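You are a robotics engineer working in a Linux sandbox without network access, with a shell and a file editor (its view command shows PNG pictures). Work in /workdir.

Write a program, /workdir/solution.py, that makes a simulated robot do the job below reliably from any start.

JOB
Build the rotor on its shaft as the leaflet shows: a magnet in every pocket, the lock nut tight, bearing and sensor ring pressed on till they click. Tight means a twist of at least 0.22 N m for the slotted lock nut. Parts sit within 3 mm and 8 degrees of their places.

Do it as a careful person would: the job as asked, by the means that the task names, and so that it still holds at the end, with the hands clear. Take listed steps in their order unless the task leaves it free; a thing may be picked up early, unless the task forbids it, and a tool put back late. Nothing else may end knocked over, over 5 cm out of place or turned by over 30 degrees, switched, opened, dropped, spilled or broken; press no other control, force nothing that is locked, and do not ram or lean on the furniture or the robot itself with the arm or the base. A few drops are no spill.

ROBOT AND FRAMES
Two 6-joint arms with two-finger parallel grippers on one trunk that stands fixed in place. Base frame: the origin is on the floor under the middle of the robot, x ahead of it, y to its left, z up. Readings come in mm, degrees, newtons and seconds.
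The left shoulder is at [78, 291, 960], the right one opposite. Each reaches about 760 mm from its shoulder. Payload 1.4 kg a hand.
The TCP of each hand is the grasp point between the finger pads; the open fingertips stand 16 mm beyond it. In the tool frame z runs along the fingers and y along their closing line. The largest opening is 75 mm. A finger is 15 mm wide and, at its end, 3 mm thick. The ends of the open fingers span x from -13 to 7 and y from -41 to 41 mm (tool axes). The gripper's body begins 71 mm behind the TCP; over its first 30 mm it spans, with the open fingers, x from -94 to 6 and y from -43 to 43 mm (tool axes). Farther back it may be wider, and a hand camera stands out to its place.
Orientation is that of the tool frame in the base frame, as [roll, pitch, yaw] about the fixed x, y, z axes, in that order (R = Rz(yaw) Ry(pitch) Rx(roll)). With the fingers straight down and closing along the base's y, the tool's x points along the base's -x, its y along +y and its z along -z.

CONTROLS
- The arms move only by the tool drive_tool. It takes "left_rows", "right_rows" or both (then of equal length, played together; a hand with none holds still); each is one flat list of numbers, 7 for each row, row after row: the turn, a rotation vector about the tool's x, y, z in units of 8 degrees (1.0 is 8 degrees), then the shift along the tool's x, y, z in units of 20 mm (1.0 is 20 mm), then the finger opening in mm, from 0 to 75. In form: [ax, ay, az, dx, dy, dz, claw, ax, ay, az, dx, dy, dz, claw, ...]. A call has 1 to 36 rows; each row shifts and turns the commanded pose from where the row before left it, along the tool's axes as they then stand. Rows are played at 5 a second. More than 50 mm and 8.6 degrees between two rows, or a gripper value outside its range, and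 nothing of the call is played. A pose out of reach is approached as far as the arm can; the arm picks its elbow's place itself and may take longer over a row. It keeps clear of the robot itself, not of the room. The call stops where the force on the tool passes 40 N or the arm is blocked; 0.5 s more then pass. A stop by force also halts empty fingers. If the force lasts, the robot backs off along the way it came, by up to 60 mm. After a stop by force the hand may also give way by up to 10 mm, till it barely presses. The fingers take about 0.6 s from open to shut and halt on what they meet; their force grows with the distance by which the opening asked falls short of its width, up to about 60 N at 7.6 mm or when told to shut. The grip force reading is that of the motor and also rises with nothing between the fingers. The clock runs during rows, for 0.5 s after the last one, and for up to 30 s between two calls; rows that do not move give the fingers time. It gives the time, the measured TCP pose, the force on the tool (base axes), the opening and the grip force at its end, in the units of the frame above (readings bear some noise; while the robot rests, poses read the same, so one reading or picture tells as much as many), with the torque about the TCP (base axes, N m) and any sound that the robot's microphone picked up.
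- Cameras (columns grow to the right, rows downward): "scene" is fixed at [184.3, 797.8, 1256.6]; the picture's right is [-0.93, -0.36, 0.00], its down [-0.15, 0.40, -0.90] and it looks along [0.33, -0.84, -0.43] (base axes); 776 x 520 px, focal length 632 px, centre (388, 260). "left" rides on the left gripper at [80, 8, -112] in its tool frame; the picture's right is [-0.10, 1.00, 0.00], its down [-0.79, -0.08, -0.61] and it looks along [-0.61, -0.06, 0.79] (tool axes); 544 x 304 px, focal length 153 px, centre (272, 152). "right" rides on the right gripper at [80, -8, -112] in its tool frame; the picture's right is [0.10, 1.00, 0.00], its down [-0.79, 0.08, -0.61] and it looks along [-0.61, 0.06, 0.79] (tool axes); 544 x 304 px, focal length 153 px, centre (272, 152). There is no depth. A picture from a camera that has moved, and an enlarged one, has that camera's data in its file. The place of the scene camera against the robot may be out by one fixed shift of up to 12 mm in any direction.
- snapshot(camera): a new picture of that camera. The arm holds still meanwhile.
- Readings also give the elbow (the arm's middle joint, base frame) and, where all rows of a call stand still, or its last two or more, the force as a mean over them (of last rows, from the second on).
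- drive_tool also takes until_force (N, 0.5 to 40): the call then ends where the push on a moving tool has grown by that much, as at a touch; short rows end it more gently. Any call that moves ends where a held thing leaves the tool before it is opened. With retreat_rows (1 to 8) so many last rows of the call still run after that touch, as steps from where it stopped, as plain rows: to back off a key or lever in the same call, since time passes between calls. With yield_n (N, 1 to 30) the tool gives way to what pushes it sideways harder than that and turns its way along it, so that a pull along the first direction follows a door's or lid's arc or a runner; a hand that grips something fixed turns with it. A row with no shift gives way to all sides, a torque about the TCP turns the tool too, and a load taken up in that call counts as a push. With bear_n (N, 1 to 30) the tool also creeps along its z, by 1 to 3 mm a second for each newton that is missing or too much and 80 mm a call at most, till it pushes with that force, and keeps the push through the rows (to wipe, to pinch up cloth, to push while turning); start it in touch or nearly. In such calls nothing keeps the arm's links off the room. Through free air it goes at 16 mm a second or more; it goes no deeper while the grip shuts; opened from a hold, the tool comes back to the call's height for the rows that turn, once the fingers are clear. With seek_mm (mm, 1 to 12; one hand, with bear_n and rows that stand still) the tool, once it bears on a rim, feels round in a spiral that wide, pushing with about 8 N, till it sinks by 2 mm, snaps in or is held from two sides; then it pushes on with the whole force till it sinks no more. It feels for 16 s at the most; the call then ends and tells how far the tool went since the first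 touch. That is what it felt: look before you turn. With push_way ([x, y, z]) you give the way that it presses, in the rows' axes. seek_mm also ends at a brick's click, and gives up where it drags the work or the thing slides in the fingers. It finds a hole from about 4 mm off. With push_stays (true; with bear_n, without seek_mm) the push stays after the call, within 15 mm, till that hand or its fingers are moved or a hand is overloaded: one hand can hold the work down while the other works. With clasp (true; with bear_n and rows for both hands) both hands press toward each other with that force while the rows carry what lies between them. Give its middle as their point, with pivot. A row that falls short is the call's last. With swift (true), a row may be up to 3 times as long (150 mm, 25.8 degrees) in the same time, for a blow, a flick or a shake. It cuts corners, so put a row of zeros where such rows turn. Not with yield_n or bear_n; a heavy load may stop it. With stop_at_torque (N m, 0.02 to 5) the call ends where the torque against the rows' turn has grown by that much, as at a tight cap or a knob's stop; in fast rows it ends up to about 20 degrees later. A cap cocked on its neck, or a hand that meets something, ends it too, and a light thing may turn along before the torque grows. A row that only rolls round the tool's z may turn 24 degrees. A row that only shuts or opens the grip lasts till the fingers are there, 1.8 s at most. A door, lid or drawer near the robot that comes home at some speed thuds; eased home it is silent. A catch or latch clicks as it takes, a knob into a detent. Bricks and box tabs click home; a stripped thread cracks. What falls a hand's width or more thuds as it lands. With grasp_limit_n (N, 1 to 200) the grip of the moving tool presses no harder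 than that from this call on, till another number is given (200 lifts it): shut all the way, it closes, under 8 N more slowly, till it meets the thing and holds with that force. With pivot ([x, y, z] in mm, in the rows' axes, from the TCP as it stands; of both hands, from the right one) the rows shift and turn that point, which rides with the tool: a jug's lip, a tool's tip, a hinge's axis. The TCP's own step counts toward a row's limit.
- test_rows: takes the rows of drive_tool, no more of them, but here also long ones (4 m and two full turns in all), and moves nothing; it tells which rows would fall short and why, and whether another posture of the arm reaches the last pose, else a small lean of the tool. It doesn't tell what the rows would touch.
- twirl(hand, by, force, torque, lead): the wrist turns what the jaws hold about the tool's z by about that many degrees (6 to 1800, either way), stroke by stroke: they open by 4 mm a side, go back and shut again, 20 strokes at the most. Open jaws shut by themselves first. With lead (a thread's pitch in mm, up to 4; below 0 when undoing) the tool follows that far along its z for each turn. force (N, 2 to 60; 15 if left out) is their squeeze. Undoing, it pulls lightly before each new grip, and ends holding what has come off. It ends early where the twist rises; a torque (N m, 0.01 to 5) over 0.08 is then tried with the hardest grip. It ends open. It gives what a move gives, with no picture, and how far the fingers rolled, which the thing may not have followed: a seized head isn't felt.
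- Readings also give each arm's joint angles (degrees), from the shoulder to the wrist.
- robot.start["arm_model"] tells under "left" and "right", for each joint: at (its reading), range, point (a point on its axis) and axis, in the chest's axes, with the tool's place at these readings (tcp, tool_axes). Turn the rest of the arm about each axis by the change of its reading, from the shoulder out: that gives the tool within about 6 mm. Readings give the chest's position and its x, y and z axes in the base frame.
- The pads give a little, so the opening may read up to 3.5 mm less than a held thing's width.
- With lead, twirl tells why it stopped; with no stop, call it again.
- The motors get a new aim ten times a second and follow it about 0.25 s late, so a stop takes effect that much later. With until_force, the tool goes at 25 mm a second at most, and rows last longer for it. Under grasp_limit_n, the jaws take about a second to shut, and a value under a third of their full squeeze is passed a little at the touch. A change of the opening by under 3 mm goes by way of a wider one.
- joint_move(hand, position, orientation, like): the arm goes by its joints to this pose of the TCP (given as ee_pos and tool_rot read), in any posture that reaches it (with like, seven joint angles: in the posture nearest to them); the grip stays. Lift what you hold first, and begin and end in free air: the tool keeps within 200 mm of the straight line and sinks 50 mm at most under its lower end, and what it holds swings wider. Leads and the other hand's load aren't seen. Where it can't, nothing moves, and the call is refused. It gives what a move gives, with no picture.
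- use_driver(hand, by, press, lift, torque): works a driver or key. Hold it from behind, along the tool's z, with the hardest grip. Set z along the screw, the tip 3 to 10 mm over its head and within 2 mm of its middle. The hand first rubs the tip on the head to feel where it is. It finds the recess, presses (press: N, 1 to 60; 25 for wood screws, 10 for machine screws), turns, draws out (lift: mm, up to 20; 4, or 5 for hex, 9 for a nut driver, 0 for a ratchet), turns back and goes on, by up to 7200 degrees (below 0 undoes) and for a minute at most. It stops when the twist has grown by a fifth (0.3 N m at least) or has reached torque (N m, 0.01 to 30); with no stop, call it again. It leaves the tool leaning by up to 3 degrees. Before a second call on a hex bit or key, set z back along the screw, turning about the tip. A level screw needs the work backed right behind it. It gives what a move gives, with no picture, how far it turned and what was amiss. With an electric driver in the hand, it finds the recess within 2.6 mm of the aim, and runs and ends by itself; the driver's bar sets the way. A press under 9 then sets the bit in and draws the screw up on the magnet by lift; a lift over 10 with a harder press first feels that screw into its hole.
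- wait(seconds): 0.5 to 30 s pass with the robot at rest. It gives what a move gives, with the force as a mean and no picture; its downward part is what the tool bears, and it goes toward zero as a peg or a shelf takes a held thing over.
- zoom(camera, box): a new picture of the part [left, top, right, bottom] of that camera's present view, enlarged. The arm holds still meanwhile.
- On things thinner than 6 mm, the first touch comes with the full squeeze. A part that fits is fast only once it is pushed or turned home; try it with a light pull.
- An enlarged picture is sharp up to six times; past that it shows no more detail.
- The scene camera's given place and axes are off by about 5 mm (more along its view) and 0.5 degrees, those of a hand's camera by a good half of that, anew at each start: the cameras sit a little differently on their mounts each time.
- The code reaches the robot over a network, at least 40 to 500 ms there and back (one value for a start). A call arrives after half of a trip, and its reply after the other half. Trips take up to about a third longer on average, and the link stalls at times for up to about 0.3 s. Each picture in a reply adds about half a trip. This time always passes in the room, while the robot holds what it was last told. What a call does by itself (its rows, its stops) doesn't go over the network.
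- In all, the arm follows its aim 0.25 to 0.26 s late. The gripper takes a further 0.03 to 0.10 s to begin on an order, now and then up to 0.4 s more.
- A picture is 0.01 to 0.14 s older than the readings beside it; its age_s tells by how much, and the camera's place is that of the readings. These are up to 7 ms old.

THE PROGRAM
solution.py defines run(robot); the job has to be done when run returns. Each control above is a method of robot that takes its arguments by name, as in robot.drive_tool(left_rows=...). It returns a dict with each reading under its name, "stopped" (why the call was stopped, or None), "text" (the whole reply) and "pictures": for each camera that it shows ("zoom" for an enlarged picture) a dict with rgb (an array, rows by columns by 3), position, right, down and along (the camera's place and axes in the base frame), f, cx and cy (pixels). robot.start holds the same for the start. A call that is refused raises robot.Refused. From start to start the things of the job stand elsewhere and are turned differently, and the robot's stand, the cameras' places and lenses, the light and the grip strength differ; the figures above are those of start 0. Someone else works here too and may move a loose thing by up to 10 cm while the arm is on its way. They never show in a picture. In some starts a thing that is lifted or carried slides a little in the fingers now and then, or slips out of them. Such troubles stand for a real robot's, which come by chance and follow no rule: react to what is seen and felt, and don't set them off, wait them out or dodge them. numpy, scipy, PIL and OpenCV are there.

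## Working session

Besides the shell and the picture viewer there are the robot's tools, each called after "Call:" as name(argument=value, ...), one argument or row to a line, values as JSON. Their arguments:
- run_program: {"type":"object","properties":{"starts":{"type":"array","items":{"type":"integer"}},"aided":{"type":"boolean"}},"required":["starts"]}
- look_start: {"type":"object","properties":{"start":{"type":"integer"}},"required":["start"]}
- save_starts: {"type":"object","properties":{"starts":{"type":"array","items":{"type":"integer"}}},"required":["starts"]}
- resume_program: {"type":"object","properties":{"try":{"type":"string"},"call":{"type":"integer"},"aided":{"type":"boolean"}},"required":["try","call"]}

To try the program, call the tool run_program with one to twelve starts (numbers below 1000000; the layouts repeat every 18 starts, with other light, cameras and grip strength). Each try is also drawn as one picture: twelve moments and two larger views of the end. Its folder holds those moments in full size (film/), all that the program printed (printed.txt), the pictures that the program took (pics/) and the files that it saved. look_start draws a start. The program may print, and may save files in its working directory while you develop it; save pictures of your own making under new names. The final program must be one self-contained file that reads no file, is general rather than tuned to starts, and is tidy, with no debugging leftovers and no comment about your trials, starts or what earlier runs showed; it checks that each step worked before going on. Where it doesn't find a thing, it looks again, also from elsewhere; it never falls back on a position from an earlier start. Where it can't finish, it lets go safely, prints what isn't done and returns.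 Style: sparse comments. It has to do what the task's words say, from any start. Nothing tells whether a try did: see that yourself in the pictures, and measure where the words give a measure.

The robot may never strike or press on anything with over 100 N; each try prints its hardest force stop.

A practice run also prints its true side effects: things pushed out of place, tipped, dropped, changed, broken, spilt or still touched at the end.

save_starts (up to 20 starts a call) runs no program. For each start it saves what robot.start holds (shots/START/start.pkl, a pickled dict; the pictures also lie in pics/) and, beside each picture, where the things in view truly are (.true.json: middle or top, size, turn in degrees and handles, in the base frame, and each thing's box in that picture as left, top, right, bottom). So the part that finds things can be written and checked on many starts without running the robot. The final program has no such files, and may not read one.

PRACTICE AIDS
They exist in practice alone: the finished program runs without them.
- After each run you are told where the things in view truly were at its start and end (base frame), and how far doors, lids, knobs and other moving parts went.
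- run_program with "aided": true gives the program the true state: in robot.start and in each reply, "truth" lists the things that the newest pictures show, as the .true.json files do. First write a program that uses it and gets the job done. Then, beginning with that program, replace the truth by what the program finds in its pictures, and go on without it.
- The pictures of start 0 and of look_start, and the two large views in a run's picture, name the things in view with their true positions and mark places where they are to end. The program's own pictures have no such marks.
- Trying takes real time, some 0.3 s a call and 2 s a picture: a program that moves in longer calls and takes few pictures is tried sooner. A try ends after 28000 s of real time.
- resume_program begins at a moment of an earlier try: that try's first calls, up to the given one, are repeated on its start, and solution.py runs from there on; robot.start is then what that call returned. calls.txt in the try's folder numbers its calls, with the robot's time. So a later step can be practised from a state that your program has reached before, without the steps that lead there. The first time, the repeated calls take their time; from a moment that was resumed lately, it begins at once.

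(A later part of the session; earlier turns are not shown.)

```bash
cd /workdir; cat src/k_fallen.py
```

```text
# ---------------------------------------------------------------- things that have fallen or been moved

ATTITUDES = [rot_z(yaw) @ rot_y(pitch) @ rot_x(roll)
             for pitch, step in ((0, 15), (15, 15), (30, 15), (45, 15), (60, 30), (75, 45), (90, 180))
             for roll in range(0, 180, step) for yaw in range(0, 360 if pitch % 90 else 180, 15)]
TIPS = [twist([0, 0, 0, *rot_z(a)[:2, 0] * tilt, 0]) for tilt in (8, 16, 25, 35) for a in range(0, 360, 30)]
HOLES = {"tray": [apply(M, lattice((-3, 3), (-9, 9), [TRAY_HEIGHT - M[2, 3]])) for M in TRAY_SLOTS],
         "stack": [rim[:, :3] for rim in pocket_rims(26)]}
STANCES = (-41, 56)
SURE = 0.68


def strangeness(view, parts, leaflet):
    """For each pixel, how unlike the level face under it (table, tray, base or stack) it is; low on other known things."""
    logs = np.log(cv2.GaussianBlur(view.rgb, (0, 0), 1.0) + 8)
    colour = np.dstack([logs.mean(2), logs[..., 0] - logs[..., 1], logs[..., 2] - logs[..., 1]])
    known, table = 0, 1
    faces = np.full(colour.shape[:2], table, np.uint8)

    def paint(M, points, label, grow=1):
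        P = apply(M, points)
        if (apply(inv(view.camera), P)[:, 2] > 10).all():
            hull = cv2.convexHull(view.project(P).clip(-9999, 9999).astype(np.int32))
            cv2.fillConvexPoly(faces, hull, label)
            cv2.polylines(faces, [hull], True, known, grow)

    paint(leaflet, Leaflet.face.corners, known, 5)
    solids = [(part, solid, solid.points()) for part in parts for solid in part.shape.solids]
    for label, (part, solid, P) in enumerate(sorted(solids, key=lambda s: apply(s[0].pose, s[2])[:, 2].max()), 2):
        paint(part.pose, P, known, 6)
        if np.ptp(P[:, 0]) > 50:
            paint(part.pose, P[P[:, 2] > P[:, 2].max() - 0.1], label, 6)
            for hole in HOLES.get(part.kind, []):
                paint(part.pose, hole, known, 3)
    for hand, M in view.blockers[:1]:
        for hull, shift in hand.pieces:
            paint(M, hull.corners + shift, known, 6)
    strange = np.ones(faces.shape, np.float32)
    for label in np.unique(faces[faces != known]):
        mask = (faces == label) & (colour[..., 1] < -0.1 if label == table else True)
        if mask.sum() > 300:
            unlike = norm((colour - np.median(colour[mask], 0)) / [0.5 if label == table else 0.25, 0.09, 0.09], axis=2)
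            strange = np.where((faces == label) | (label == table), np.minimum(strange, (unlike - 0.5) * 1.5), strange)
    return np.where(faces == known, strange.clip(0, 0.4), strange.clip(0, 1)).astype(np.float32)


def gleam(views, maps, M, blockers):
    """How strange a magnet at this pose looks; a face that mirrors the ground counts for little."""
    normals = np.repeat(np.vstack([np.eye(3), -np.eye(3)]), 27, 0)
    inner = np.tile(lattice(*[(-0.6, 0, 0.6)] * 3), (6, 1))
    P = apply(M, np.where(normals, normals, inner) * MAGNET_SIZE / 2 + MAGNET_MIDDLE)
    areas, normals = 1 / (abs(normals) @ MAGNET_SIZE), normals @ M[:3, :3].T
    total = np.array([0.0, 1e-6])
    for view, strange in zip(views, maps):
        rays, uv = P - view.camera[:3, 3], view.project(P)
        facing = -(rays * normals).sum(1)
        weights = areas * facing.clip(0) / norm(rays, axis=1) * np.where(rays[:, 2] + 2 * facing * normals[:, 2] > 0, 1, 0.1)
        weights *= view.inside(uv) & ~view.blocked(P, view.blockers + blockers, 0)
        total += weights @ view.sample(strange, uv), weights.sum()
    return total[0] / total[1]


def strange_places(views, maps, P, blockers):
    """Those of the points round which all the views show something strange."""
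    total, count = np.zeros(len(P)), np.zeros(len(P))
    for view, strange in zip(views, maps):
        uv, blur = view.project(P), 4 * view.f / norm(P.mean(0) - view.camera[:3, 3])
        seen = view.inside(uv) & ~view.blocked(P, view.blockers + blockers, 0)
        total += seen * np.log(np.concatenate([view.sample(cv2.GaussianBlur(strange, (0, 0), blur), part)
                                               for part in np.array_split(uv, len(uv) // 30000 + 1)]) + 0.05)
        count += seen
    score = np.exp(total / np.maximum(count, 1)) * (count >= 2) * (0.7 + 0.1 * count)
    for _ in range(4):
        best = P[score.argmax()]
        if score.max() > 0.45:
            yield P[(norm(P - best, axis=1) < 12) & (score > 0.85 * score.max())].mean(0)
        score[norm(P[:, :2] - best[:2], axis=1) < 16] = 0


def magnet_guesses(views, maps, centre):
    """The poses near this centre whose edges suit all the views best."""
    offsets, tables = lattice(range(-7, 8), range(-7, 8), range(-9, 10)), []
    for view, strange in zip(views, maps):
        uv, k = view.project(centre[None])[0], 1.6 * norm(centre - view.camera[:3, 3]) / view.f
        if view.inside(uv):
            warp = np.c_[k * np.eye(2), 63.5 - k * (uv - 0.5)]
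            rgb = cv2.warpAffine(cv2.GaussianBlur(view.rgb, (0, 0), 0.35 / k), warp, (128, 128), borderMode=cv2.BORDER_REPLICATE)
            cx, cy = 64 + k * (view.centre - uv)
            small = View({"rgb": rgb, "f": view.f * k, "cx": cx, "cy": cy}, view.camera)
            edges = np.array(small.responses()) * (0.3 + 0.7 * cv2.dilate(cv2.warpAffine(strange, warp, (128, 128)), None))
            windows = np.lib.stride_tricks.sliding_window_view(np.pad(edges, ((0, 0), (24, 24), (24, 24))), (49, 49), (1, 2))
            tables.append((small, windows, (small.project(centre + offsets) - 40).round().astype(int).clip(0, 48)))
    guesses = []
    for R in ATTITUDES:
        M, total = frame(centre, R) @ frame(-MAGNET_MIDDLE), np.zeros(len(offsets))
        for small, windows, shifts in tables:
            uv, n, _, _ = small.trace(SHAPES["magnet"], M)
            bins = np.round(np.arctan2(n[::2, 1], n[::2, 0]) * 8 / math.pi).astype(int) % 8
            total += windows[bins, uv[::2, 1].astype(int), uv[::2, 0].astype(int)].mean(0)[shifts[:, 1], shifts[:, 0]]
        guesses.append((total.max(), frame(offsets[total.argmax()]) @ M))
    return [M for _, M in sorted(guesses, key=lambda g: -g[0])[:25]]


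def agreement(views, shape, M, sigma, blockers, least=0):
    """Fits a pose to all the views; gives the share of edges that each, taken alone, bears out, their surplus and the pose."""
    M = refine(views, shape, M, M, sigma, blockers, (7, 5, 3, 3)).pose
    fits = [refine([view], shape, M, M, [0.7, 0.7, 0.7, 1, 1, 1], blockers, (3, 2, 2)) for view in views]
    matched, count = sum(f.score * f.count for f in fits), max(least, 1, sum(f.count for f in fits))
    return matched / count, matched - 0.45 * count, M


def supported(P, parts):
    """Whether a body with these surface points could rest so, on the table or on the parts."""
    gaps = [(P[:, 2] - TABLE, 3.5)] + [(solid.distance(apply(inv(p.pose), P)), 10 if p.kind in HOLES else 3.5)
                                       for p in parts for solid in p.shape.solids]
    feet = (P - P.mean(0))[np.min([gap for gap, _ in gaps], 0) < 2.5] @ np.array([rot_z(a)[0] for a in range(0, 360, 30)]).T
    return all(gap.min() > -deepest for gap, deepest in gaps) and feet.max(0, initial=-99).min() > -4


def stance_of(grip):
    """The lean at which the hand would hold the part upright."""
    return math.degrees(math.atan2(-grip[0, 2], -grip[2, 2]))


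def stands(grip, leeway=0.0):
    return abs(grip[1, 2]) < 0.5 and STANCES[0] - leeway < stance_of(grip) < STANCES[1] + leeway


def bases(part, grip):
    """Frames, in the held part's axes, on which it can rest."""
    middle, across = UP * part.shape.height / 2, np.cross(grip[1, :3], UP)
    axes = np.eye(3) if part.kind == "magnet" else np.array([UP, across / norm(across)])
    for up in np.vstack([axes, -axes]):
        yield frame(middle + up * ((part.shape.cloud() - middle) @ up).min(), Rotation.align_vectors([up], [UP])[0].as_matrix())


class Tidier(Finisher):

    def views_of(self, arm, spot, radius, sides=(-50, 0, 50)):
        """Pictures of a spot from several sides, made to agree about a tray that lies there."""
        cloud, views, out = self.obstacles(), [], bearing_from(arm.side, spot)
        floor = min(self.floor(spot), TABLE + self.top())
        trays = [t for t in self.all("tray") if not t.lost and norm(t.spot - spot) < 110]
        stations = sorted(itertools.product(range(30, 250, 15), (5, 20, 35), (95, 140, 185)), key=lambda s: s[0] + 3 * s[1] + s[2])
        for turn in sides:
            for back, lean, height in stations:
                M = frame([*spot, floor + height] - rot_z(out + turn)[:, 0] * back, leaning(out + turn, lean))
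                if margin(arm.solve(M)) > 3 and self.clearance(M, 75, cloud) > 14:
                    self.travel(arm, arm.solve(M), 75)
                    views.append(self.look(arm.side, padded(np.array([[*spot, TABLE + 10], [*spot, floor + 15]]), radius)))
                    break
        for view, tray in itertools.product(views, trays[:1]):
            seen = self.sight_tray(view, tray, 12)
            if seen is not None and view is views[0]:
                self.move_tray(tray, seen)
            elif seen is not None:
                view.camera = tray.pose @ inv(seen) @ view.camera
        return views

    def guess_magnet(self, magnet, views, spot, span):
        """The likeliest pose of a loose magnet near the spot, after its score."""
        near = [p for p in self.standing() if norm(p.spot - spot) < 190]
        blockers, maps = [(p.shape, p.pose) for p in near], [strangeness(view, near, self.leaflet) for view in views]

        def rated(M, sigma, bonus=0.0):
            score, _, M = agreement(views, magnet.shape, M, sigma, blockers, 200)
            vain = sum(norm(apply(M, MAGNET_MIDDLE) - earlier) < 5 for earlier in magnet.finds)
            return score * gleam(views, maps, M, blockers) + bonus - 0.05 * vain, M

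        def rested(M):
            k = np.argmax(abs(M[2, :3]))
            middle, R = apply(M, MAGNET_MIDDLE), rot(np.degrees(np.cross(M[:3, k], UP * np.sign(M[2, k])))) @ M[:3, :3]
            return frame([*middle[:2], self.floor(middle[:2]) + MAGNET_SIZE[k] / 2], R) @ frame(-MAGNET_MIDDLE)

        slots = [tray.pose @ slot for tray in near if tray.kind == "tray" for slot in TRAY_SLOTS]
        slots = [M for M in slots if all(norm(p.spot - M[:2, 3]) > 5 for p in near if p.kind == "magnet")]
        options = [(rated(M, [0.6, 0.6, 0.5, 3, 4, 2], 0.1)[0], M) for M in slots]
        top = int(self.top()) if norm(spot - self.fixture.spot) < 80 else 12
        across = range(-span, span + 1, 3)
        grid = lattice(across, across, [*range(2, 33, 3), *range(top - 1, top + 16, 3)]) + [*spot, TABLE]
        grid = grid[self.off_table(grid[:, :2]) < -3]
        for centre in strange_places(views, maps, grid, blockers) if len(grid) else ():
            if any(score > SURE for score, _ in options):
                break
            loose = [rated(M, [3, 3, 3, 10, 10, 10]) for M in magnet_guesses(views, maps, centre)]
            lying = [rested(M) for _, M in sorted(loose, key=lambda o: -o[0])[:8]]
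            loose += [rated(M, spread(M, 3, 0.7, 0.3, 10), 0.08) for M in lying]
            options += [(score, M) for score, M in loose if supported(apply(M, magnet.shape.cloud()), near)]
        return max(options, key=lambda o: o[0], default=(0, None))

    def guess_round(self, part, views, spot, span):
        """The likeliest pose of a round part near the spot, after its score: upright, on its side, upside down or aslant."""
        shape, blockers = part.shape, self.blockers()
        ends = [np.eye(4)] + [turned_over(shape.height)] * (part.kind == "stack")
        on_side = frame(UP * shape.radius, rot_y(90)) @ frame(-UP * shape.height / 2)
        rests = [(end, shape.symmetry) for end in ends] + [(on_side, 360)]
        starts = [(upright(*spot, z) @ rest, span, [inv(rest) @ turn @ rest for turn in turns(period or 8, 8)])
                  for z in {TABLE, min(self.floor(spot), TABLE + 26)} for rest, period in rests]
        if norm(spot - self.fixture.spot) < 45:
            starts += [(self.fixture.pose @ frame(UP * z), 4, turns(shape.symmetry, 8)) for z in np.arange(self.top(), SHAFT_TOP + 2, 5)]
        least = 0.5 * len(shape.fixed)

        def likeliest(starts, views_used):
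            fits = [locate(view, shape, M, spread(M, reach, 3, 1, 8), reach, variants, blockers, 5)
                    for view in views_used for M, reach, variants in starts]
            return max((agreement(views, shape, f.pose, spread(f.pose, 5, 4, 1, 4), blockers, least) for f in fits), key=lambda o: o[1])

        _, _, M = likeliest(starts, views[::2])
        score, evidence, M = likeliest([(M @ end, 4, turns(shape.symmetry, 8)) for end in ends], views)
        for view in views:
            tipped = locate(view, shape, M, [6, 6, 6, 6, 6, 8], 12, TIPS, blockers, 6)
            other = agreement(views, shape, tipped.pose, [5, 5, 5, 5, 5, 5], blockers, least)
            if other[0] > score + 0.08 and other[1] > evidence:
                score, evidence, M = other
        return (score + 0.55 - LEAST_SCORE.get(part.kind, 0.62)) * (self.off_table(Part(part.kind, M).spot) < 0), M

    def examine(self, arm, part, spot, least):
        """Looks for a lost part near the spot. A doubtful find counts only if closer views from other sides repeat it."""
        guess, size = (self.guess_magnet, 10) if part.kind == "magnet" else (self.guess_round, part.shape.radius)
        before, earlier = np.eye(4), 0
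        for span, sides in ((54, (-50, 0, 50)), (21, (-75, -25, 25, 75)), (21, (-60, 0, 60))):
            views = self.views_of(arm, spot, 0.8 * span + size, sides)
            score, M = guess(part, views, spot, span) if views else (0, None)
            note("GUESS" if not earlier else "AGAIN", part.kind, score, M is not None and (Part(part.kind, M).middle, M[2, :3]))
            if score < least - 0.06:
                return False
            shift = part.shape.solids[0].distance(apply(inv(before) @ M, part.shape.cloud())).max()
            if score > SURE or shift < 3.5 and score + earlier > 2 * least:
                self.note_found(part, part.turned_up(M))
                return True
            before, earlier, spot = M, score, Part(part.kind, M).spot
        return False

    def note_found(self, part, pose):
        part.pose = pose if tilt_of(pose) > 5 else levelled(pose, pose[2, 3])
        part.finds.append(part.middle)
        note("FOUND", part.kind, part.middle, pose[2, :3])
        for tray in self.all("tray"):
            if part.kind == "magnet" and (abs(apply(inv(tray.pose), part.middle)[:2]) < [52, 80]).all():
                part.tray, part.slot = tray, inv(tray.pose) @ part.pose
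        at = inv(self.fixture.pose) @ part.pose
        if part.kind in ("disc", "stack") and norm(at[:2, 3]) < 5 and at[2, 3] < self.top() + 1.5 and not part.askew:
            part.pose, part.built = self.fixture.pose @ frame(UP * self.top()), True

    def leads(self, part):
        """Spots at which to look for a lost part, the likeliest first."""
        def by_distance(spots):
            return sorted(spots, key=lambda spot: norm(spot - part.spot))

        yield part.spot
        size, votes = 8 if part.kind == "magnet" else part.shape.radius, []
        for k, camera in enumerate(self.viewpoints()):
            if k == 0:
                for arm in self.arms.values():
                    self.park(arm)
            votes.append(self.strays(camera))
            stray = (np.min(votes, 0) < 0) & (np.sum(votes, 0) < 0) & (self.off_table(GRID) < -4)
            yield from by_distance(peaks(annulus_mean(stray.astype(np.float32), 0, size), 0.4, 45))
            if k == 2:
                places = [apply(t.pose, [0, y, 0])[:2] for t in self.all("tray") for y in (-35, 35)]
                yield from by_distance(places + [self.fixture.spot + rot_z(a)[:2, 0] * 45 for a in range(0, 360, 90)])

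    def find_tray(self, tray):
        magnets = [m for m in self.parts if m.tray is tray]
        self.parts = [p for p in self.parts if p not in magnets]
        try:
            pose = next((M for camera in self.viewpoints() for M in self.search(camera, "tray", self.look(camera))), None)
        finally:
            self.parts += magnets
        if pose is not None:
            turn = wrap(yaw_of(pose) - yaw_of(tray.pose), 180)
            self.move_tray(tray, upright(*pose[:2, 3], TABLE, yaw_of(tray.pose) + turn))
        return pose is not None

    def find(self, part, least):
        if part.kind == "tray":
            return self.find_tray(part)
        if part.kind == "magnet" and norm(part.spot - self.fixture.spot) < 45 and self.all("stack", True):
            stack, arm = self.top_stack(), min(self.arms.values(), key=self.parked)
            for k in stack.empty:
                if self.filled(arm, stack, k):
                    self.note_filled(part, stack, k)
                    return True
        examined = []
        for spot in self.leads(part):
            if all(norm(spot - other) > 15 for other in examined):
                examined.append(spot)
                arms = sorted(self.arms.values(), key=lambda arm: norm(spot - SHOULDER[arm.side][:2]))
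                if any(self.examine(arm, part, spot, least) for arm in arms[:2 if norm(spot - self.fixture.spot) < 60 else 1]):
                    return True
        return False

    def holds(self, part, pose, cloud, standing_only=False):
        """Ways to take a part in any attitude with a level closing line, each with the part's pose foot first."""
        shape, usual = part.shape, GRIPS[part.kind]
        middle, lowest = apply(pose, UP * shape.height / 2), apply(pose, shape.cloud())[:, 2].min()
        if part.kind == "magnet":
            axes = [(pose[:3, k], MAGNET_SIZE[k]) for k in range(3) if abs(pose[2, k]) < 0.6]
        else:
            axes = [(rot_z(a)[:, 0], usual.width) for a in range(0, 180, 15)] + [(np.cross(UP, pose[:3, 2]), usual.width)]
            axes = [(axis, width) for axis, width in axes if abs(axis @ pose[:3, 2]) < 0.1 * norm(axis)]
        for (axis, width), sign, lean in itertools.product(axes, (1, -1), range(10, 61, 5)):
            heading = math.degrees(math.atan2(-sign * axis[0], sign * axis[1]))
            R = leaning(heading, lean)
            M = part.turned_up(pose, -R[:, 2])
            at_once = stands(R.T @ M[:3, :3])
            if not at_once and (standing_only or part.kind != "magnet" and lean < 45):
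                continue
            corner = apply(M, UP * (usual.height + 3)) if at_once and part.kind == "magnet" else middle
            x, y, z = (np.r_[corner[:2], max(corner[2] - 3.5, lowest - 0.3)] - M[:3, 3]) @ rot_z(heading)
            grip = usual._replace(width=width, opening=min(75, width + 14), height=z, setback=-x, aside=y)
            for arm in self.arms.values():
                way = Way(0, arm, lean, grip, heading)
                cost = self.strain(arm, hand_at(M, way), heading, HOVER)
                if cost < math.inf:
                    cost += self.crowding(raised(hand_at(M, way), 1.5), grip.opening, cloud, -0.5)
                    cost += max(0.0, -30 - stance_of(R.T @ M[:3, :3])) / 5 if at_once else 20 - lean / 10
                    yield way._replace(cost=cost + 40 * axis[2] ** 2 + repeats(way, part.tried)), M

    def put_aside(self, arm):
        """Stands the held part on a clear spot; one that is held badly for that is laid where it can be taken better."""
        part, cloud = arm.held, self.obstacles()
        rests = [None] if stands(arm.grip, 4) else [b for b in bases(part, arm.grip) if stands(arm.grip @ b, 8)]
        options = [(math.inf, None, None)]
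        for spot, heading, base in itertools.product(self.free_spots(part), range(0, 360, 15), rests):
            place = upright(*spot, TABLE, heading)
            M = place @ inv(headed(arm.grip if base is None else arm.grip @ base))
            cost = self.strain(arm, M, heading, 35)
            if cost < math.inf:
                cost += self.crowding(raised(M, 3), min(arm.width + 14, 75), cloud, -3)
                if base is not None:
                    cost += min((way.cost for way, _ in self.holds(part, M @ arm.grip, cloud, True)), default=50)
            options.append((cost, place, base))
        cost, place, base = min(options, key=lambda o: o[0])
        if cost == math.inf:
            raise Trouble(f"there is no room to put a {part.kind} down")
        note("ASIDE", cost, untwist(place), base is not None, stance_of(arm.grip))
        self.set_down(arm, place, base)

    def fingertips(self, p, cloud):
        """The arms, headings and poses, from this point, with which the shut fingertips can stand on it."""
        for aside, lean, roll in itertools.product(range(-75, 76, 15), range(10, 71, 10), range(-90, 91, 30)):
            depth, M = hooked(leaning(0, lean) @ rot_z(roll), math.inf)
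            for arm in self.arms.values():
                heading = bearing_from(arm.side, p) + aside
                stance = upright(0, 0, depth, heading) @ M
                if self.strain(arm, frame(p) @ stance, heading, 30) < math.inf and self.clearance(frame(p) @ stance, 0, cloud) > 0.5:
                    yield arm, heading, stance

    def pushes(self, part, shift, fingertips, cloud):
        """Ways for shut fingertips to come down behind a part and push it: cost, arm, first and last pose."""
        own, along = apply(part.pose, part.shape.cloud()), shift / norm(shift)
        rear = part.foot + UP + along * ((own - part.foot) @ along).min()
        for arm, heading, stance in fingertips:
            last = frame(rear + shift - 3 * along) @ stance
            starts = (frame(rear - run_up * along) @ stance for run_up in (7, 11, 16, 22))
            first = next((M for M in starts if self.crowding(M, 0, own, 1.5) < math.inf), None)
            if first is not None:
                cost = self.strain(arm, first, heading, HOVER) + self.strain(arm, last, heading, 5)
                cost += self.crowding(first, 0, cloud, 0.3)
                if cost < math.inf and all(self.clearance(between(first, last, t), 0, cloud) > 0.3 for t in (1, 0.75, 0.5, 0.25)):
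                    yield cost, arm, first, last

    def plan_shove(self, part):
        """The push that leaves a part easiest to take, however it turns: the shift, the arm, its first and last pose."""
        cloud, own = self.obstacles(part), apply(part.pose, part.shape.cloud())
        tree, places = cKDTree(cloud), []
        for angle, reach in itertools.product(range(0, 360, 20), (12, 25, 45)):
            shift = rot_z(angle)[:, 0] * reach
            room = [tree.query(own + 4 * UP + shift * t)[0].min() for t in np.linspace(0, 1, 6)]
            if min(room[1:]) > min(room[0], 2) and self.off_table(part.spot + shift[:2]) < -45:
                poses = [upright(*part.middle + shift, turn) @ frame(-part.middle) @ part.pose for turn in (0, 45)]
                after = [min([40] + [way.cost for way, _ in self.holds(part, M, cloud)]) for M in poses]
                x, y = part.spot + shift[:2] - self.fixture.spot
                places.append((sum(after) - min(room[-1], 20) / 2 - min(math.hypot(x, y), 60) - min(abs(y), 80) / 4, shift))
        fingertips = list(self.fingertips(part.foot + UP, cloud))
        for _, shift in sorted(places, key=lambda o: o[0]):
            push = min(self.pushes(part, shift, fingertips, cloud), key=lambda o: o[0], default=None)
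            if push:
                return shift, *push[1:]
        raise Trouble(f"a {part.kind} has fallen where no hand can get at it")

    def shove(self, part):
        shift, arm, first, last = self.plan_shove(part)
        note("SHOVE", part.middle, shift, arm.side, arm.solve(first))
        self.travel(arm, arm.solve(raised(first, HOVER)), 0)
        planned = part.middle
        self.sight(arm, part, 6)
        first, last = (frame(part.middle - planned) @ M for M in (first, last))
        self.steer(arm, raised(first, 6), FINGER_CORNER, 1.5)
        for goal in (first, last, raised(first, 2)):
            with contextlib.suppress(Stopped):
                arm.move(goal, 5, learn=False)
        part.pose = frame(shift) @ part.pose

    def set_right(self, part):
        way, pose = min(self.holds(part, part.pose, self.obstacles(part)), key=lambda o: o[0].cost, default=(None, None))
        if way is None or way.cost == math.inf:
            try:
                if not self.drag_clear(part):
                    self.shove(part)
            finally:
                part.lose()
            raise Trouble(f"a {part.kind} has fallen where no hand can take it")
        note("HOLD", way.cost, way.arm.side, way[2:])
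        part.pose = pose
        if part.tray:
            part.slot = inv(part.tray.pose) @ pose
        if self.approach(part, way):
            self.grab(part, way)
            self.put_aside(way.arm)

    def clear_early(self):
        """Moves parts away that could hardly be taken once the rotor stands on the shaft."""
        rotor = apply(self.fixture.pose, Cylinder(29, COLLAR, THREAD_START).points())
        for part in self.parts:
            if part.kind in GRIPS and not (part.built or part.tray) and norm(part.spot - self.fixture.spot) < 200:
                self.drag_clear(part)
                later = self.ways(part.kind, part.pose, np.vstack([self.obstacles(part), rotor]))
                now = min(self.ways_out(part).values(), key=lambda way: way.cost, default=None)
                if now and cheapest(later) > now.cost + 5:
                    note("EARLY", part.kind)
                    way = self.approach(part, now)
                    if way:
                        self.grab(part, way)
                        self.put_aside(way.arm)

    def free_hands(self):
        for arm in self.arms.values():
            if not self.parked(arm):
                if not arm.held and arm.width > 0.8:
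                    arm.send([arm.rest()] * 3, [min(75.0, max(arm.width + 14, 27))] * 3)
                arm.rise(self.headroom((arm.pose @ arm.grip if arm.held else arm.pose)[:3, 3]))
            if arm.held:
                self.put_aside(arm)

    def tidy(self):
        """After a trouble: frees the hands, finds what is lost, and sets right what has fallen over."""
        self.free_hands()
        for part in list(self.parts):
            if part.lost and not (self.find(part, 0.43) or self.find(part, 0.35)):
                raise Hopeless(f"a {part.kind} was not found again")
            part.lost = False
        for part in self.parts * 4:
            if not part.built and part.kind != "tray" and (part.askew or part.finds and not self.ways_out(part)):
                self.set_right(part)
```

```bash
cd /workdir; cat src/f_job.py
```

```text
# ---------------------------------------------------------------- the bench

NEEDED = {"tray": 2, "stack": 2, "disc": 2, "bearing": 1, "ring": 1, "nut": 1}
LEAST_SCORE = {"ring": 0.5, "tray": 0.8, "magnet": 0.52}


class Part:
    def __init__(self, kind, pose):
        self.kind, self.pose = kind, pose
        self.shape = FIXTURE if kind == "fixture" else SHAPES[kind]
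        self.built, self.lost = kind == "fixture", False
        self.sided = kind == "stack"  # whether its top can be told from its underside
        self.tray, self.slot = None, None
        self.empty = list(range(6)) if kind == "stack" else []
        self.tried, self.finds = [], []

    @property
    def middle(self):
        return apply(self.pose, UP * self.shape.height / 2)

    @property
    def spot(self):
        return self.middle[:2]

    @property
    def foot(self):
        return np.r_[self.spot, self.outer_points()[:, 2].min()]

    @property
    def askew(self):
        return tilt_of(self.pose) > 5

    def turned_up(self, pose, up=UP):
        """Of the two poses that a part with like ends can be said to have, the one whose top is nearer to up."""
        return pose @ turned_over(self.shape.height) if not self.sided and pose[:3, 2] @ up < 0 else pose

    def take_as_upside_down(self):
        self.pose, self.sided, self.built = self.pose @ turned_over(self.shape.height), True, False

    def lose(self):
        self.lost, self.tray, self.sided = True, None, self.kind == "stack"

    def outer_points(self):
        return apply(self.pose, self.shape.cloud()[::7])


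def levelled(M, z=TABLE):
    return upright(M[0, 3], M[1, 3], z, yaw_of(M))


def zoom_box(view, points, most=6.0):
    uv = view.project(points)
    low, high = uv.min(0), uv.max(0)
    half = view.size / 2 * np.clip(((high - low) / view.size).max(), 1 / most, 1)
    middle = np.clip((low + high) / 2, half, view.size - half)
    return [float(x) for x in (*(middle - half), *(middle + half))]


def padded(points, pad):
    return np.vstack([points + pad * d for d in np.vstack([np.eye(3), -np.eye(3)])])


class Bench:
    """What stands where, and the two arms that work on it."""

    def __init__(self, robot):
        self.robot = robot
        self.arms = {side: Arm(robot, side) for side in SHOULDER}
        self.arms["left"].other, self.arms["right"].other = self.arms["right"], self.arms["left"]
        self.lens = {name: View(picture) for name, picture in robot.start["pictures"].items()}
        u, _, vt = np.linalg.svd(self.lens["scene"].camera[:3, :3])
        self.lens["scene"].camera[:3, :3] = u @ vt
        self.parts, self.fixture, self.leaflet, self.table = [], None, None, None

    def all(self, kind, built=False):
        return [p for p in self.parts if p.kind == kind and p.built == built]

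    def standing(self):
        held = [arm.held for arm in self.arms.values()]
        return [p for p in self.parts if p not in held and not p.lost]

    def off_table(self, spots):
        return (spots @ self.table[:, :2].T + self.table[:, 2]).max(-1)

    # ---- looking

    def look(self, camera, points=None, most=6.0):
        """A picture from this camera, enlarged on the given points."""
        lens, arm = self.lens[camera], self.arms.get(camera)
        if arm:
            lens.camera = arm.pose @ arm.mount
        if points is None:
            picture = self.robot.snapshot(camera=camera)["pictures"][camera]
        else:
            picture = self.robot.zoom(camera=camera, box=zoom_box(lens, points, most))["pictures"]["zoom"]
        view = View(picture, lens.camera.copy())
        if arm:
            view.blockers.append((HandShape(arm.width), arm.pose))
        for other in self.arms.values():
            if other is not arm:
                view.blockers += other.blockers()
        if self.leaflet is not None:
            view.blockers.append((Leaflet(), self.leaflet))
        return view

    def blockers(self, *but):
        return [(p.shape, p.pose) for p in self.parts if p not in but and not p.lost]

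    def identify(self, camera, kind, spot):
        """Takes a close look at a place, and gives the pose if a thing of this kind lies there."""
        part = Part(kind, upright(*spot, TABLE))
        view = self.look(camera, padded(part.outer_points(), 25), 4)
        sigma = [25, 25, 3 if self.leaflet is not None else 10, 1, 1, 10]
        fit = locate(view, part.shape, part.pose, sigma, 16, turns(part.shape.symmetry, 6), self.blockers(), 6)
        whole = len(part.shape.edges(apply(inv(fit.pose), view.camera[:3, 3])))
        if fit.score < LEAST_SCORE.get(kind, 0.62) or fit.count < (0.85 if kind == "tray" else 0.6) * whole:
            return None
        if kind == "nut" and locate(view, SHAPES["bearing"], fit.pose, sigma, 4).score > fit.score:
            return None
        others = [p for p in self.standing() if p.kind != "magnet"]
        return None if any(norm(p.spot - fit.pose[:2, 3]) < p.shape.radius + 8 for p in others) else fit.pose

    def search(self, camera, kind, view):
        """The poses of things of this kind that the camera shows and that are not known yet."""
        for spot in candidates(view, tint_map(view), kind):
            if view.blocked(np.array([[*spot, TABLE + LOOKS[kind][3]]]), view.blockers + self.blockers()).any():
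                continue
            if any(norm(p.spot - spot) < 25 for p in self.standing()):
                continue
            pose = self.identify(camera, kind, spot)
            if pose is not None:
                yield pose

    def strays(self, camera):
        """As bareness, with the known things left out."""
        view = self.look(camera)
        view.blockers += self.blockers()
        return bareness(view)

    def missing(self):
        return [kind for kind, n in NEEDED.items() if sum(p.kind == kind for p in self.parts) < n]

    def viewpoints(self):
        """Moves the arms from one lookout to the next, giving the camera that has a new view."""
        yield "scene"
        for x, y, z, yaw in ((330, 200, 1010, -25), (330, 380, 1010, 20), (480, 200, 960, 0), (430, 60, 990, -10),
                             (470, 380, 940, -45)):
            for side, sign in (("left", 1), ("right", -1)):
                arm = self.arms[side]
                q = arm.solve(frame((x, y * sign, z), leaning(yaw * sign, 0 if x < 400 else 15)))
                if margin(q) > 2 and not arm.held:
                    self.travel(arm, q, 0)
                    yield side
            yield "scene"

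    def survey(self):
        for arm in self.arms.values():
            arm.jump(self.park_joints(arm))
            arm.settle()
        for camera in self.viewpoints():
            pose = next(self.search(camera, "fixture", self.look(camera)), None)
            if pose is not None:
                break
        else:
            raise Trouble("the fixture was not found")
        self.fixture = Part("fixture", pose)
        self.parts = [self.fixture]
        views = self.calibrate()
        views.append(self.look("scene"))
        self.leaflet, _ = find_leaflet([(view, tint_map(view)) for view in views])
        self.table = find_table(views)
        note("TABLE", GRID[self.off_table(GRID) < 0].min(0), GRID[self.off_table(GRID) < 0].max(0))
        for camera in self.viewpoints():
            view = self.look(camera)
            for kind in self.missing():
                for pose in self.search(camera, kind, view):
                    self.parts.append(Part(kind, levelled(pose)))
                    if kind not in self.missing():
                        break
            if not self.missing():
                break
        else:
            raise Trouble("not found: " + ", ".join(self.missing()))
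        for tray in self.all("tray"):
            for slot in TRAY_SLOTS:
                magnet = Part("magnet", tray.pose @ slot)
                magnet.tray, magnet.slot = tray, slot
                self.parts.append(magnet)

    # ---- calibration

    def calibrate_mount(self, arm):
        """Finds the camera's place on the hand from the sight of the open fingers."""
        hand = HandShape(arm.width)
        view = self.look(arm.side, padded(apply(arm.pose, [(0, -50, 16), (0, 50, 16), (0, 0, -35)]), 8), 3)
        view.blockers = []
        fit = locate(view, hand, arm.pose, [5, 5, 5, 0.4, 0.4, 0.4], 12)
        if fit.score > 0.7:
            arm.mount = inv(fit.pose) @ view.camera
        return fit.score > 0.7

    def lookouts(self, arm):
        centre = self.fixture.pose[:3, 3]
        out = bearing_from(arm.side, centre)
        for turn, lean, z, near in ((0, 0, 990, 230), (50, 15, 950, 90), (75, 25, 960, 70), (0, 40, 935, 70),
                                    (-70, 25, 960, 70), (-35, 10, 945, 110), (15, 5, 900, 180)):
            for back in range(near, 300, 15):
                p = centre - rot_z(out + turn / 2)[:, 0] * back
                q = arm.solve(frame((p[0], p[1], z), leaning(out + turn, lean)))
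                if margin(q) > 3:
                    yield q
                    break

    def calibrate(self):
        """Fits each arm's joint errors, and the fixture's pose, to views of the fixture."""
        sightings, close_views, wide_views = [], [], []
        first = self.fixture.pose[:3, 3].copy()
        self.fixture.pose = levelled(self.fixture.pose)
        tilts = [twist([0, 0, 0, a, b, 0]) for a in (-4, -2, 0, 2, 4) for b in (-4, -2, 0, 2, 4)]
        for arm in self.arms.values():
            arm.fingers(75)
            calibrated = False
            for k, q in enumerate(list(self.lookouts(arm))):
                self.travel(arm, q)
                calibrated = calibrated or self.calibrate_mount(arm)
                if k == 0:
                    wide_views.append((arm, arm.joints, self.look(arm.side)))
                pad = 50 if k < 2 else 20
                view = self.look(arm.side, padded(self.fixture.outer_points(), pad), 3)
                fit = locate(view, FIXTURE, self.fixture.pose, [20, 20, 20, 4, 4, 10], pad + 10, turns(90, 6))
                fit = locate(view, FIXTURE, fit.pose, [20, 20, 20, 4, 4, 10], 8, tilts, keep=4)
                if fit.score > 0.65 and calibrated:
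                    sightings.append((arm, arm.joints, inv(arm.pose) @ fit.pose))
                    close_views.append((view, fit.pose))
                    self.adjust(sightings, first[:2])
            if sum(s[0] is arm for s in sightings) < 3:
                raise Trouble(f"the {arm.side} camera gets no clear view of the fixture")
        self.fixture.pose = self.fixture.pose @ upright(0, 0, 0, self.key_turn(close_views))
        self.park(arm)
        view = self.look("scene", padded(self.fixture.outer_points(), 30), 4)
        fit = locate(view, FIXTURE, self.fixture.pose, [12, 12, 12, 0.5, 0.5, 0.5], 25)
        if fit.score > 0.65 and fit.count > 150:
            self.lens["scene"].camera[:3, 3] += (self.fixture.pose - fit.pose)[:3, 3]
        for arm, q, view in wide_views:
            view.camera = arm.pose_at(q) @ arm.mount
        return [view for _, _, view in wide_views]

    def adjust(self, sightings, rough_spot):
        arms = list(self.arms.values())

        def misfit(x):
            errors = dict(zip(arms, x[3:].reshape(2, -1)))
            rows = [(x[:2] - rough_spot) / 15] + [e / ERROR_SPREAD for e in errors.values()]
            rows += [(arm.pose_at(FINGERS_DOWN, e) - forward(arm.side, FINGERS_DOWN))[:3, 3] / 3 for arm, e in errors.items()]
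            for arm, q, seen in sightings:
                d = untwist(inv(upright(x[0], x[1], TABLE, x[2])) @ arm.pose_at(q, errors[arm]) @ seen)
                d = np.r_[d[:5], wrap(d[5], 90)] / [0.6, 0.6, 0.5, 0.15, 0.15, 0.2]
                rows.append(d / (1 + d * d / 9) ** 0.25)
            return np.concatenate(rows)

        start = np.r_[self.fixture.spot, yaw_of(self.fixture.pose), arms[0].errors, arms[1].errors]
        x = least_squares(misfit, start, x_scale="jac", max_nfev=10).x
        self.fixture.pose = upright(x[0], x[1], TABLE, x[2])
        arms[0].errors, arms[1].errors = x[3:].reshape(2, -1)
        note("CAL", x[:3], arms[0].errors[[0, 1, 2, 3, 4, 5, 18, 19, 20]], arms[1].errors[[0, 1, 2, 3, 4, 5, 18, 19, 20]])

    def key_turn(self, close_views):
        """Which of the four gaps between the bolts the shaft's black key faces."""
        darkness = {turn: [0.4] for turn in (0, 90, 180, 270)}
        key = np.array([(10.2, 0, z) for z in range(60, 106, 5)])
        for view, seen in close_views:
            base = apply(seen, circle(33, 14)[:, :3])
            light = np.median(view.sample(view.rgb, view.project(base)))
            for turn, marks in darkness.items():
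                M = seen @ upright(0, 0, 0, turn - 90 * round(wrap(yaw_of(seen) - yaw_of(self.fixture.pose)) / 90))
                P = apply(M, key)
                P = P[~view.blocked(P, view.blockers + [(Cylinder(8.7, 38, 116), M)], 0.6)]
                if len(P) > 3:
                    marks.append(np.mean(view.sample(view.rgb, view.project(P)).mean(1) < 0.4 * light))
        return max(darkness, key=lambda turn: np.mean(darkness[turn]))

    # ---- getting about

    def obstacles(self, *but):
        clouds = [apply(p.pose, p.shape.cloud()) for p in self.standing() if p not in but]
        if self.leaflet is not None:
            rim = [LEAFLET_SLOPE * t + [0, s * LEAFLET_HALF, 0] for s in (-1, 1) for t in range(0, 306, 8)]
            clouds.append(apply(self.leaflet, rim))
        return np.vstack(clouds) if clouds else np.zeros((0, 3))

    def floor(self, spot):
        """The height of whatever is uppermost at this spot."""
        cloud = self.obstacles()
        return cloud[norm(cloud[:, :2] - spot, axis=1) < 4.5, 2].max(initial=TABLE)

    def clearance(self, M, width, cloud, load=None):
        """Room between the hand at this pose and the things; the hand's body counts as 5 mm larger."""
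        hand = HandShape(width)
        P = apply(inv(M), cloud)
        P = P[(abs(P - [0, 0, -85]) < [130, 90, 145]).all(1)]
        room = [25.0, room_to_stand(M)]
        if len(P):
            room += [hull.distance(P - shift).min() for hull, shift in hand.pieces]
            room += [hull.distance(P).min() - 5 for hull, _ in hand.body]
        corners = apply(M, hand.corners())
        room.append(corners[-32:, 2].min() - TABLE - 2)
        if load is not None:
            carried = apply(M, load)
            corners = np.vstack([corners, carried])
            if len(P):
                room.append(norm(P[:, None] - load[None], axis=2).min() - 5)
        if self.leaflet is not None:
            room.append(Leaflet.face.distance(apply(inv(self.leaflet), corners)).min() - 3)
        return min(room)

    def park_joints(self, arm):
        return PARK + [35 if arm.side == "left" else -35, 0, 0, 0, 0, 0]

    def parked(self, arm):
        return abs(arm.joints - self.park_joints(arm)).max() < 6

    def park(self, arm):
        if not self.parked(arm):
            self.follow_route(arm, self.park_joints(arm))

    def travel(self, arm, goal, opening=None):
        """Takes the arm through free air to these joint angles, with the other one out of the way."""
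        if margin(goal) < -2:
            raise Trouble("a pose is out of reach")
        for other in self.arms.values():
            if other is not arm:
                self.park(other)
        self.follow_route(arm, goal, opening)

    def route(self, arm, goal, opening):
        """The lowest path of joint angles that keeps clear of things, or else the one that comes nearest to it."""
        def drawn_in(q):
            return np.r_[q[0], PARK[1:4], q[4:]]

        start, lifted, cloud = arm.joints, arm.lifted, self.obstacles()
        load = apply(arm.grip, arm.held.shape.cloud()[::23]) if arm.held else None
        widths = arm.width, arm.width if opening is None else opening

        def room(q, share):
            M = arm.pose_at(q)
            rooms = [self.clearance(M, width, cloud, load) for width in {widths[int(share > k)] for k in (0.25, 0.75)}]
            return min(*rooms, M[2, 3] - TABLE - 35)

        heights = (830, 900), (830, 930), (860, 860), (860, 950), (905, 905), (950, 950), (1010, 1010)
        routes = [[goal]] + [[lifted(start, a), lifted(goal, b), goal] for a, b in heights if arm.held or a == b]
        routes += [[lifted(start, z), drawn_in(start), drawn_in(goal), lifted(goal, z), goal] for z in (950, 0)]
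        ends, best = (room(start, 0), room(goal, 1)), None
        for route in routes:
            path = [q for a, b in itertools.pairwise([start] + route)
                    for q in np.linspace(a, b, int(abs((b - a) * [1, 1, 0.7, 0.5, 0.4, 0.3]).max() / 1.5) + 2)[1:]]
            places = np.array([forward(arm.side, q)[:3, 3] for q in [start] + path])
            gone = np.cumsum(norm(np.diff(places, axis=0), axis=1))
            wanted = np.minimum(20, np.minimum(ends[0] + 0.15 * gone, ends[1] + 0.15 * (gone[-1] - gone))) - 2
            spare = min(room(q, share) - w for q, share, w in zip(path, gone / (gone[-1] + 1e-6), wanted))
            if best is None or spare > best[0]:
                best = spare, path
            if spare >= 0:
                break
        return best[1]

    def follow_route(self, arm, goal, opening=None):
        try:
            arm.follow(self.route(arm, goal, opening), opening=opening)
        except Stopped:
            arm.jump(arm.lifted(arm.q, 960))
            arm.settle()
            raise
        if not arm.held:
            arm.renew(arm.aim)
```

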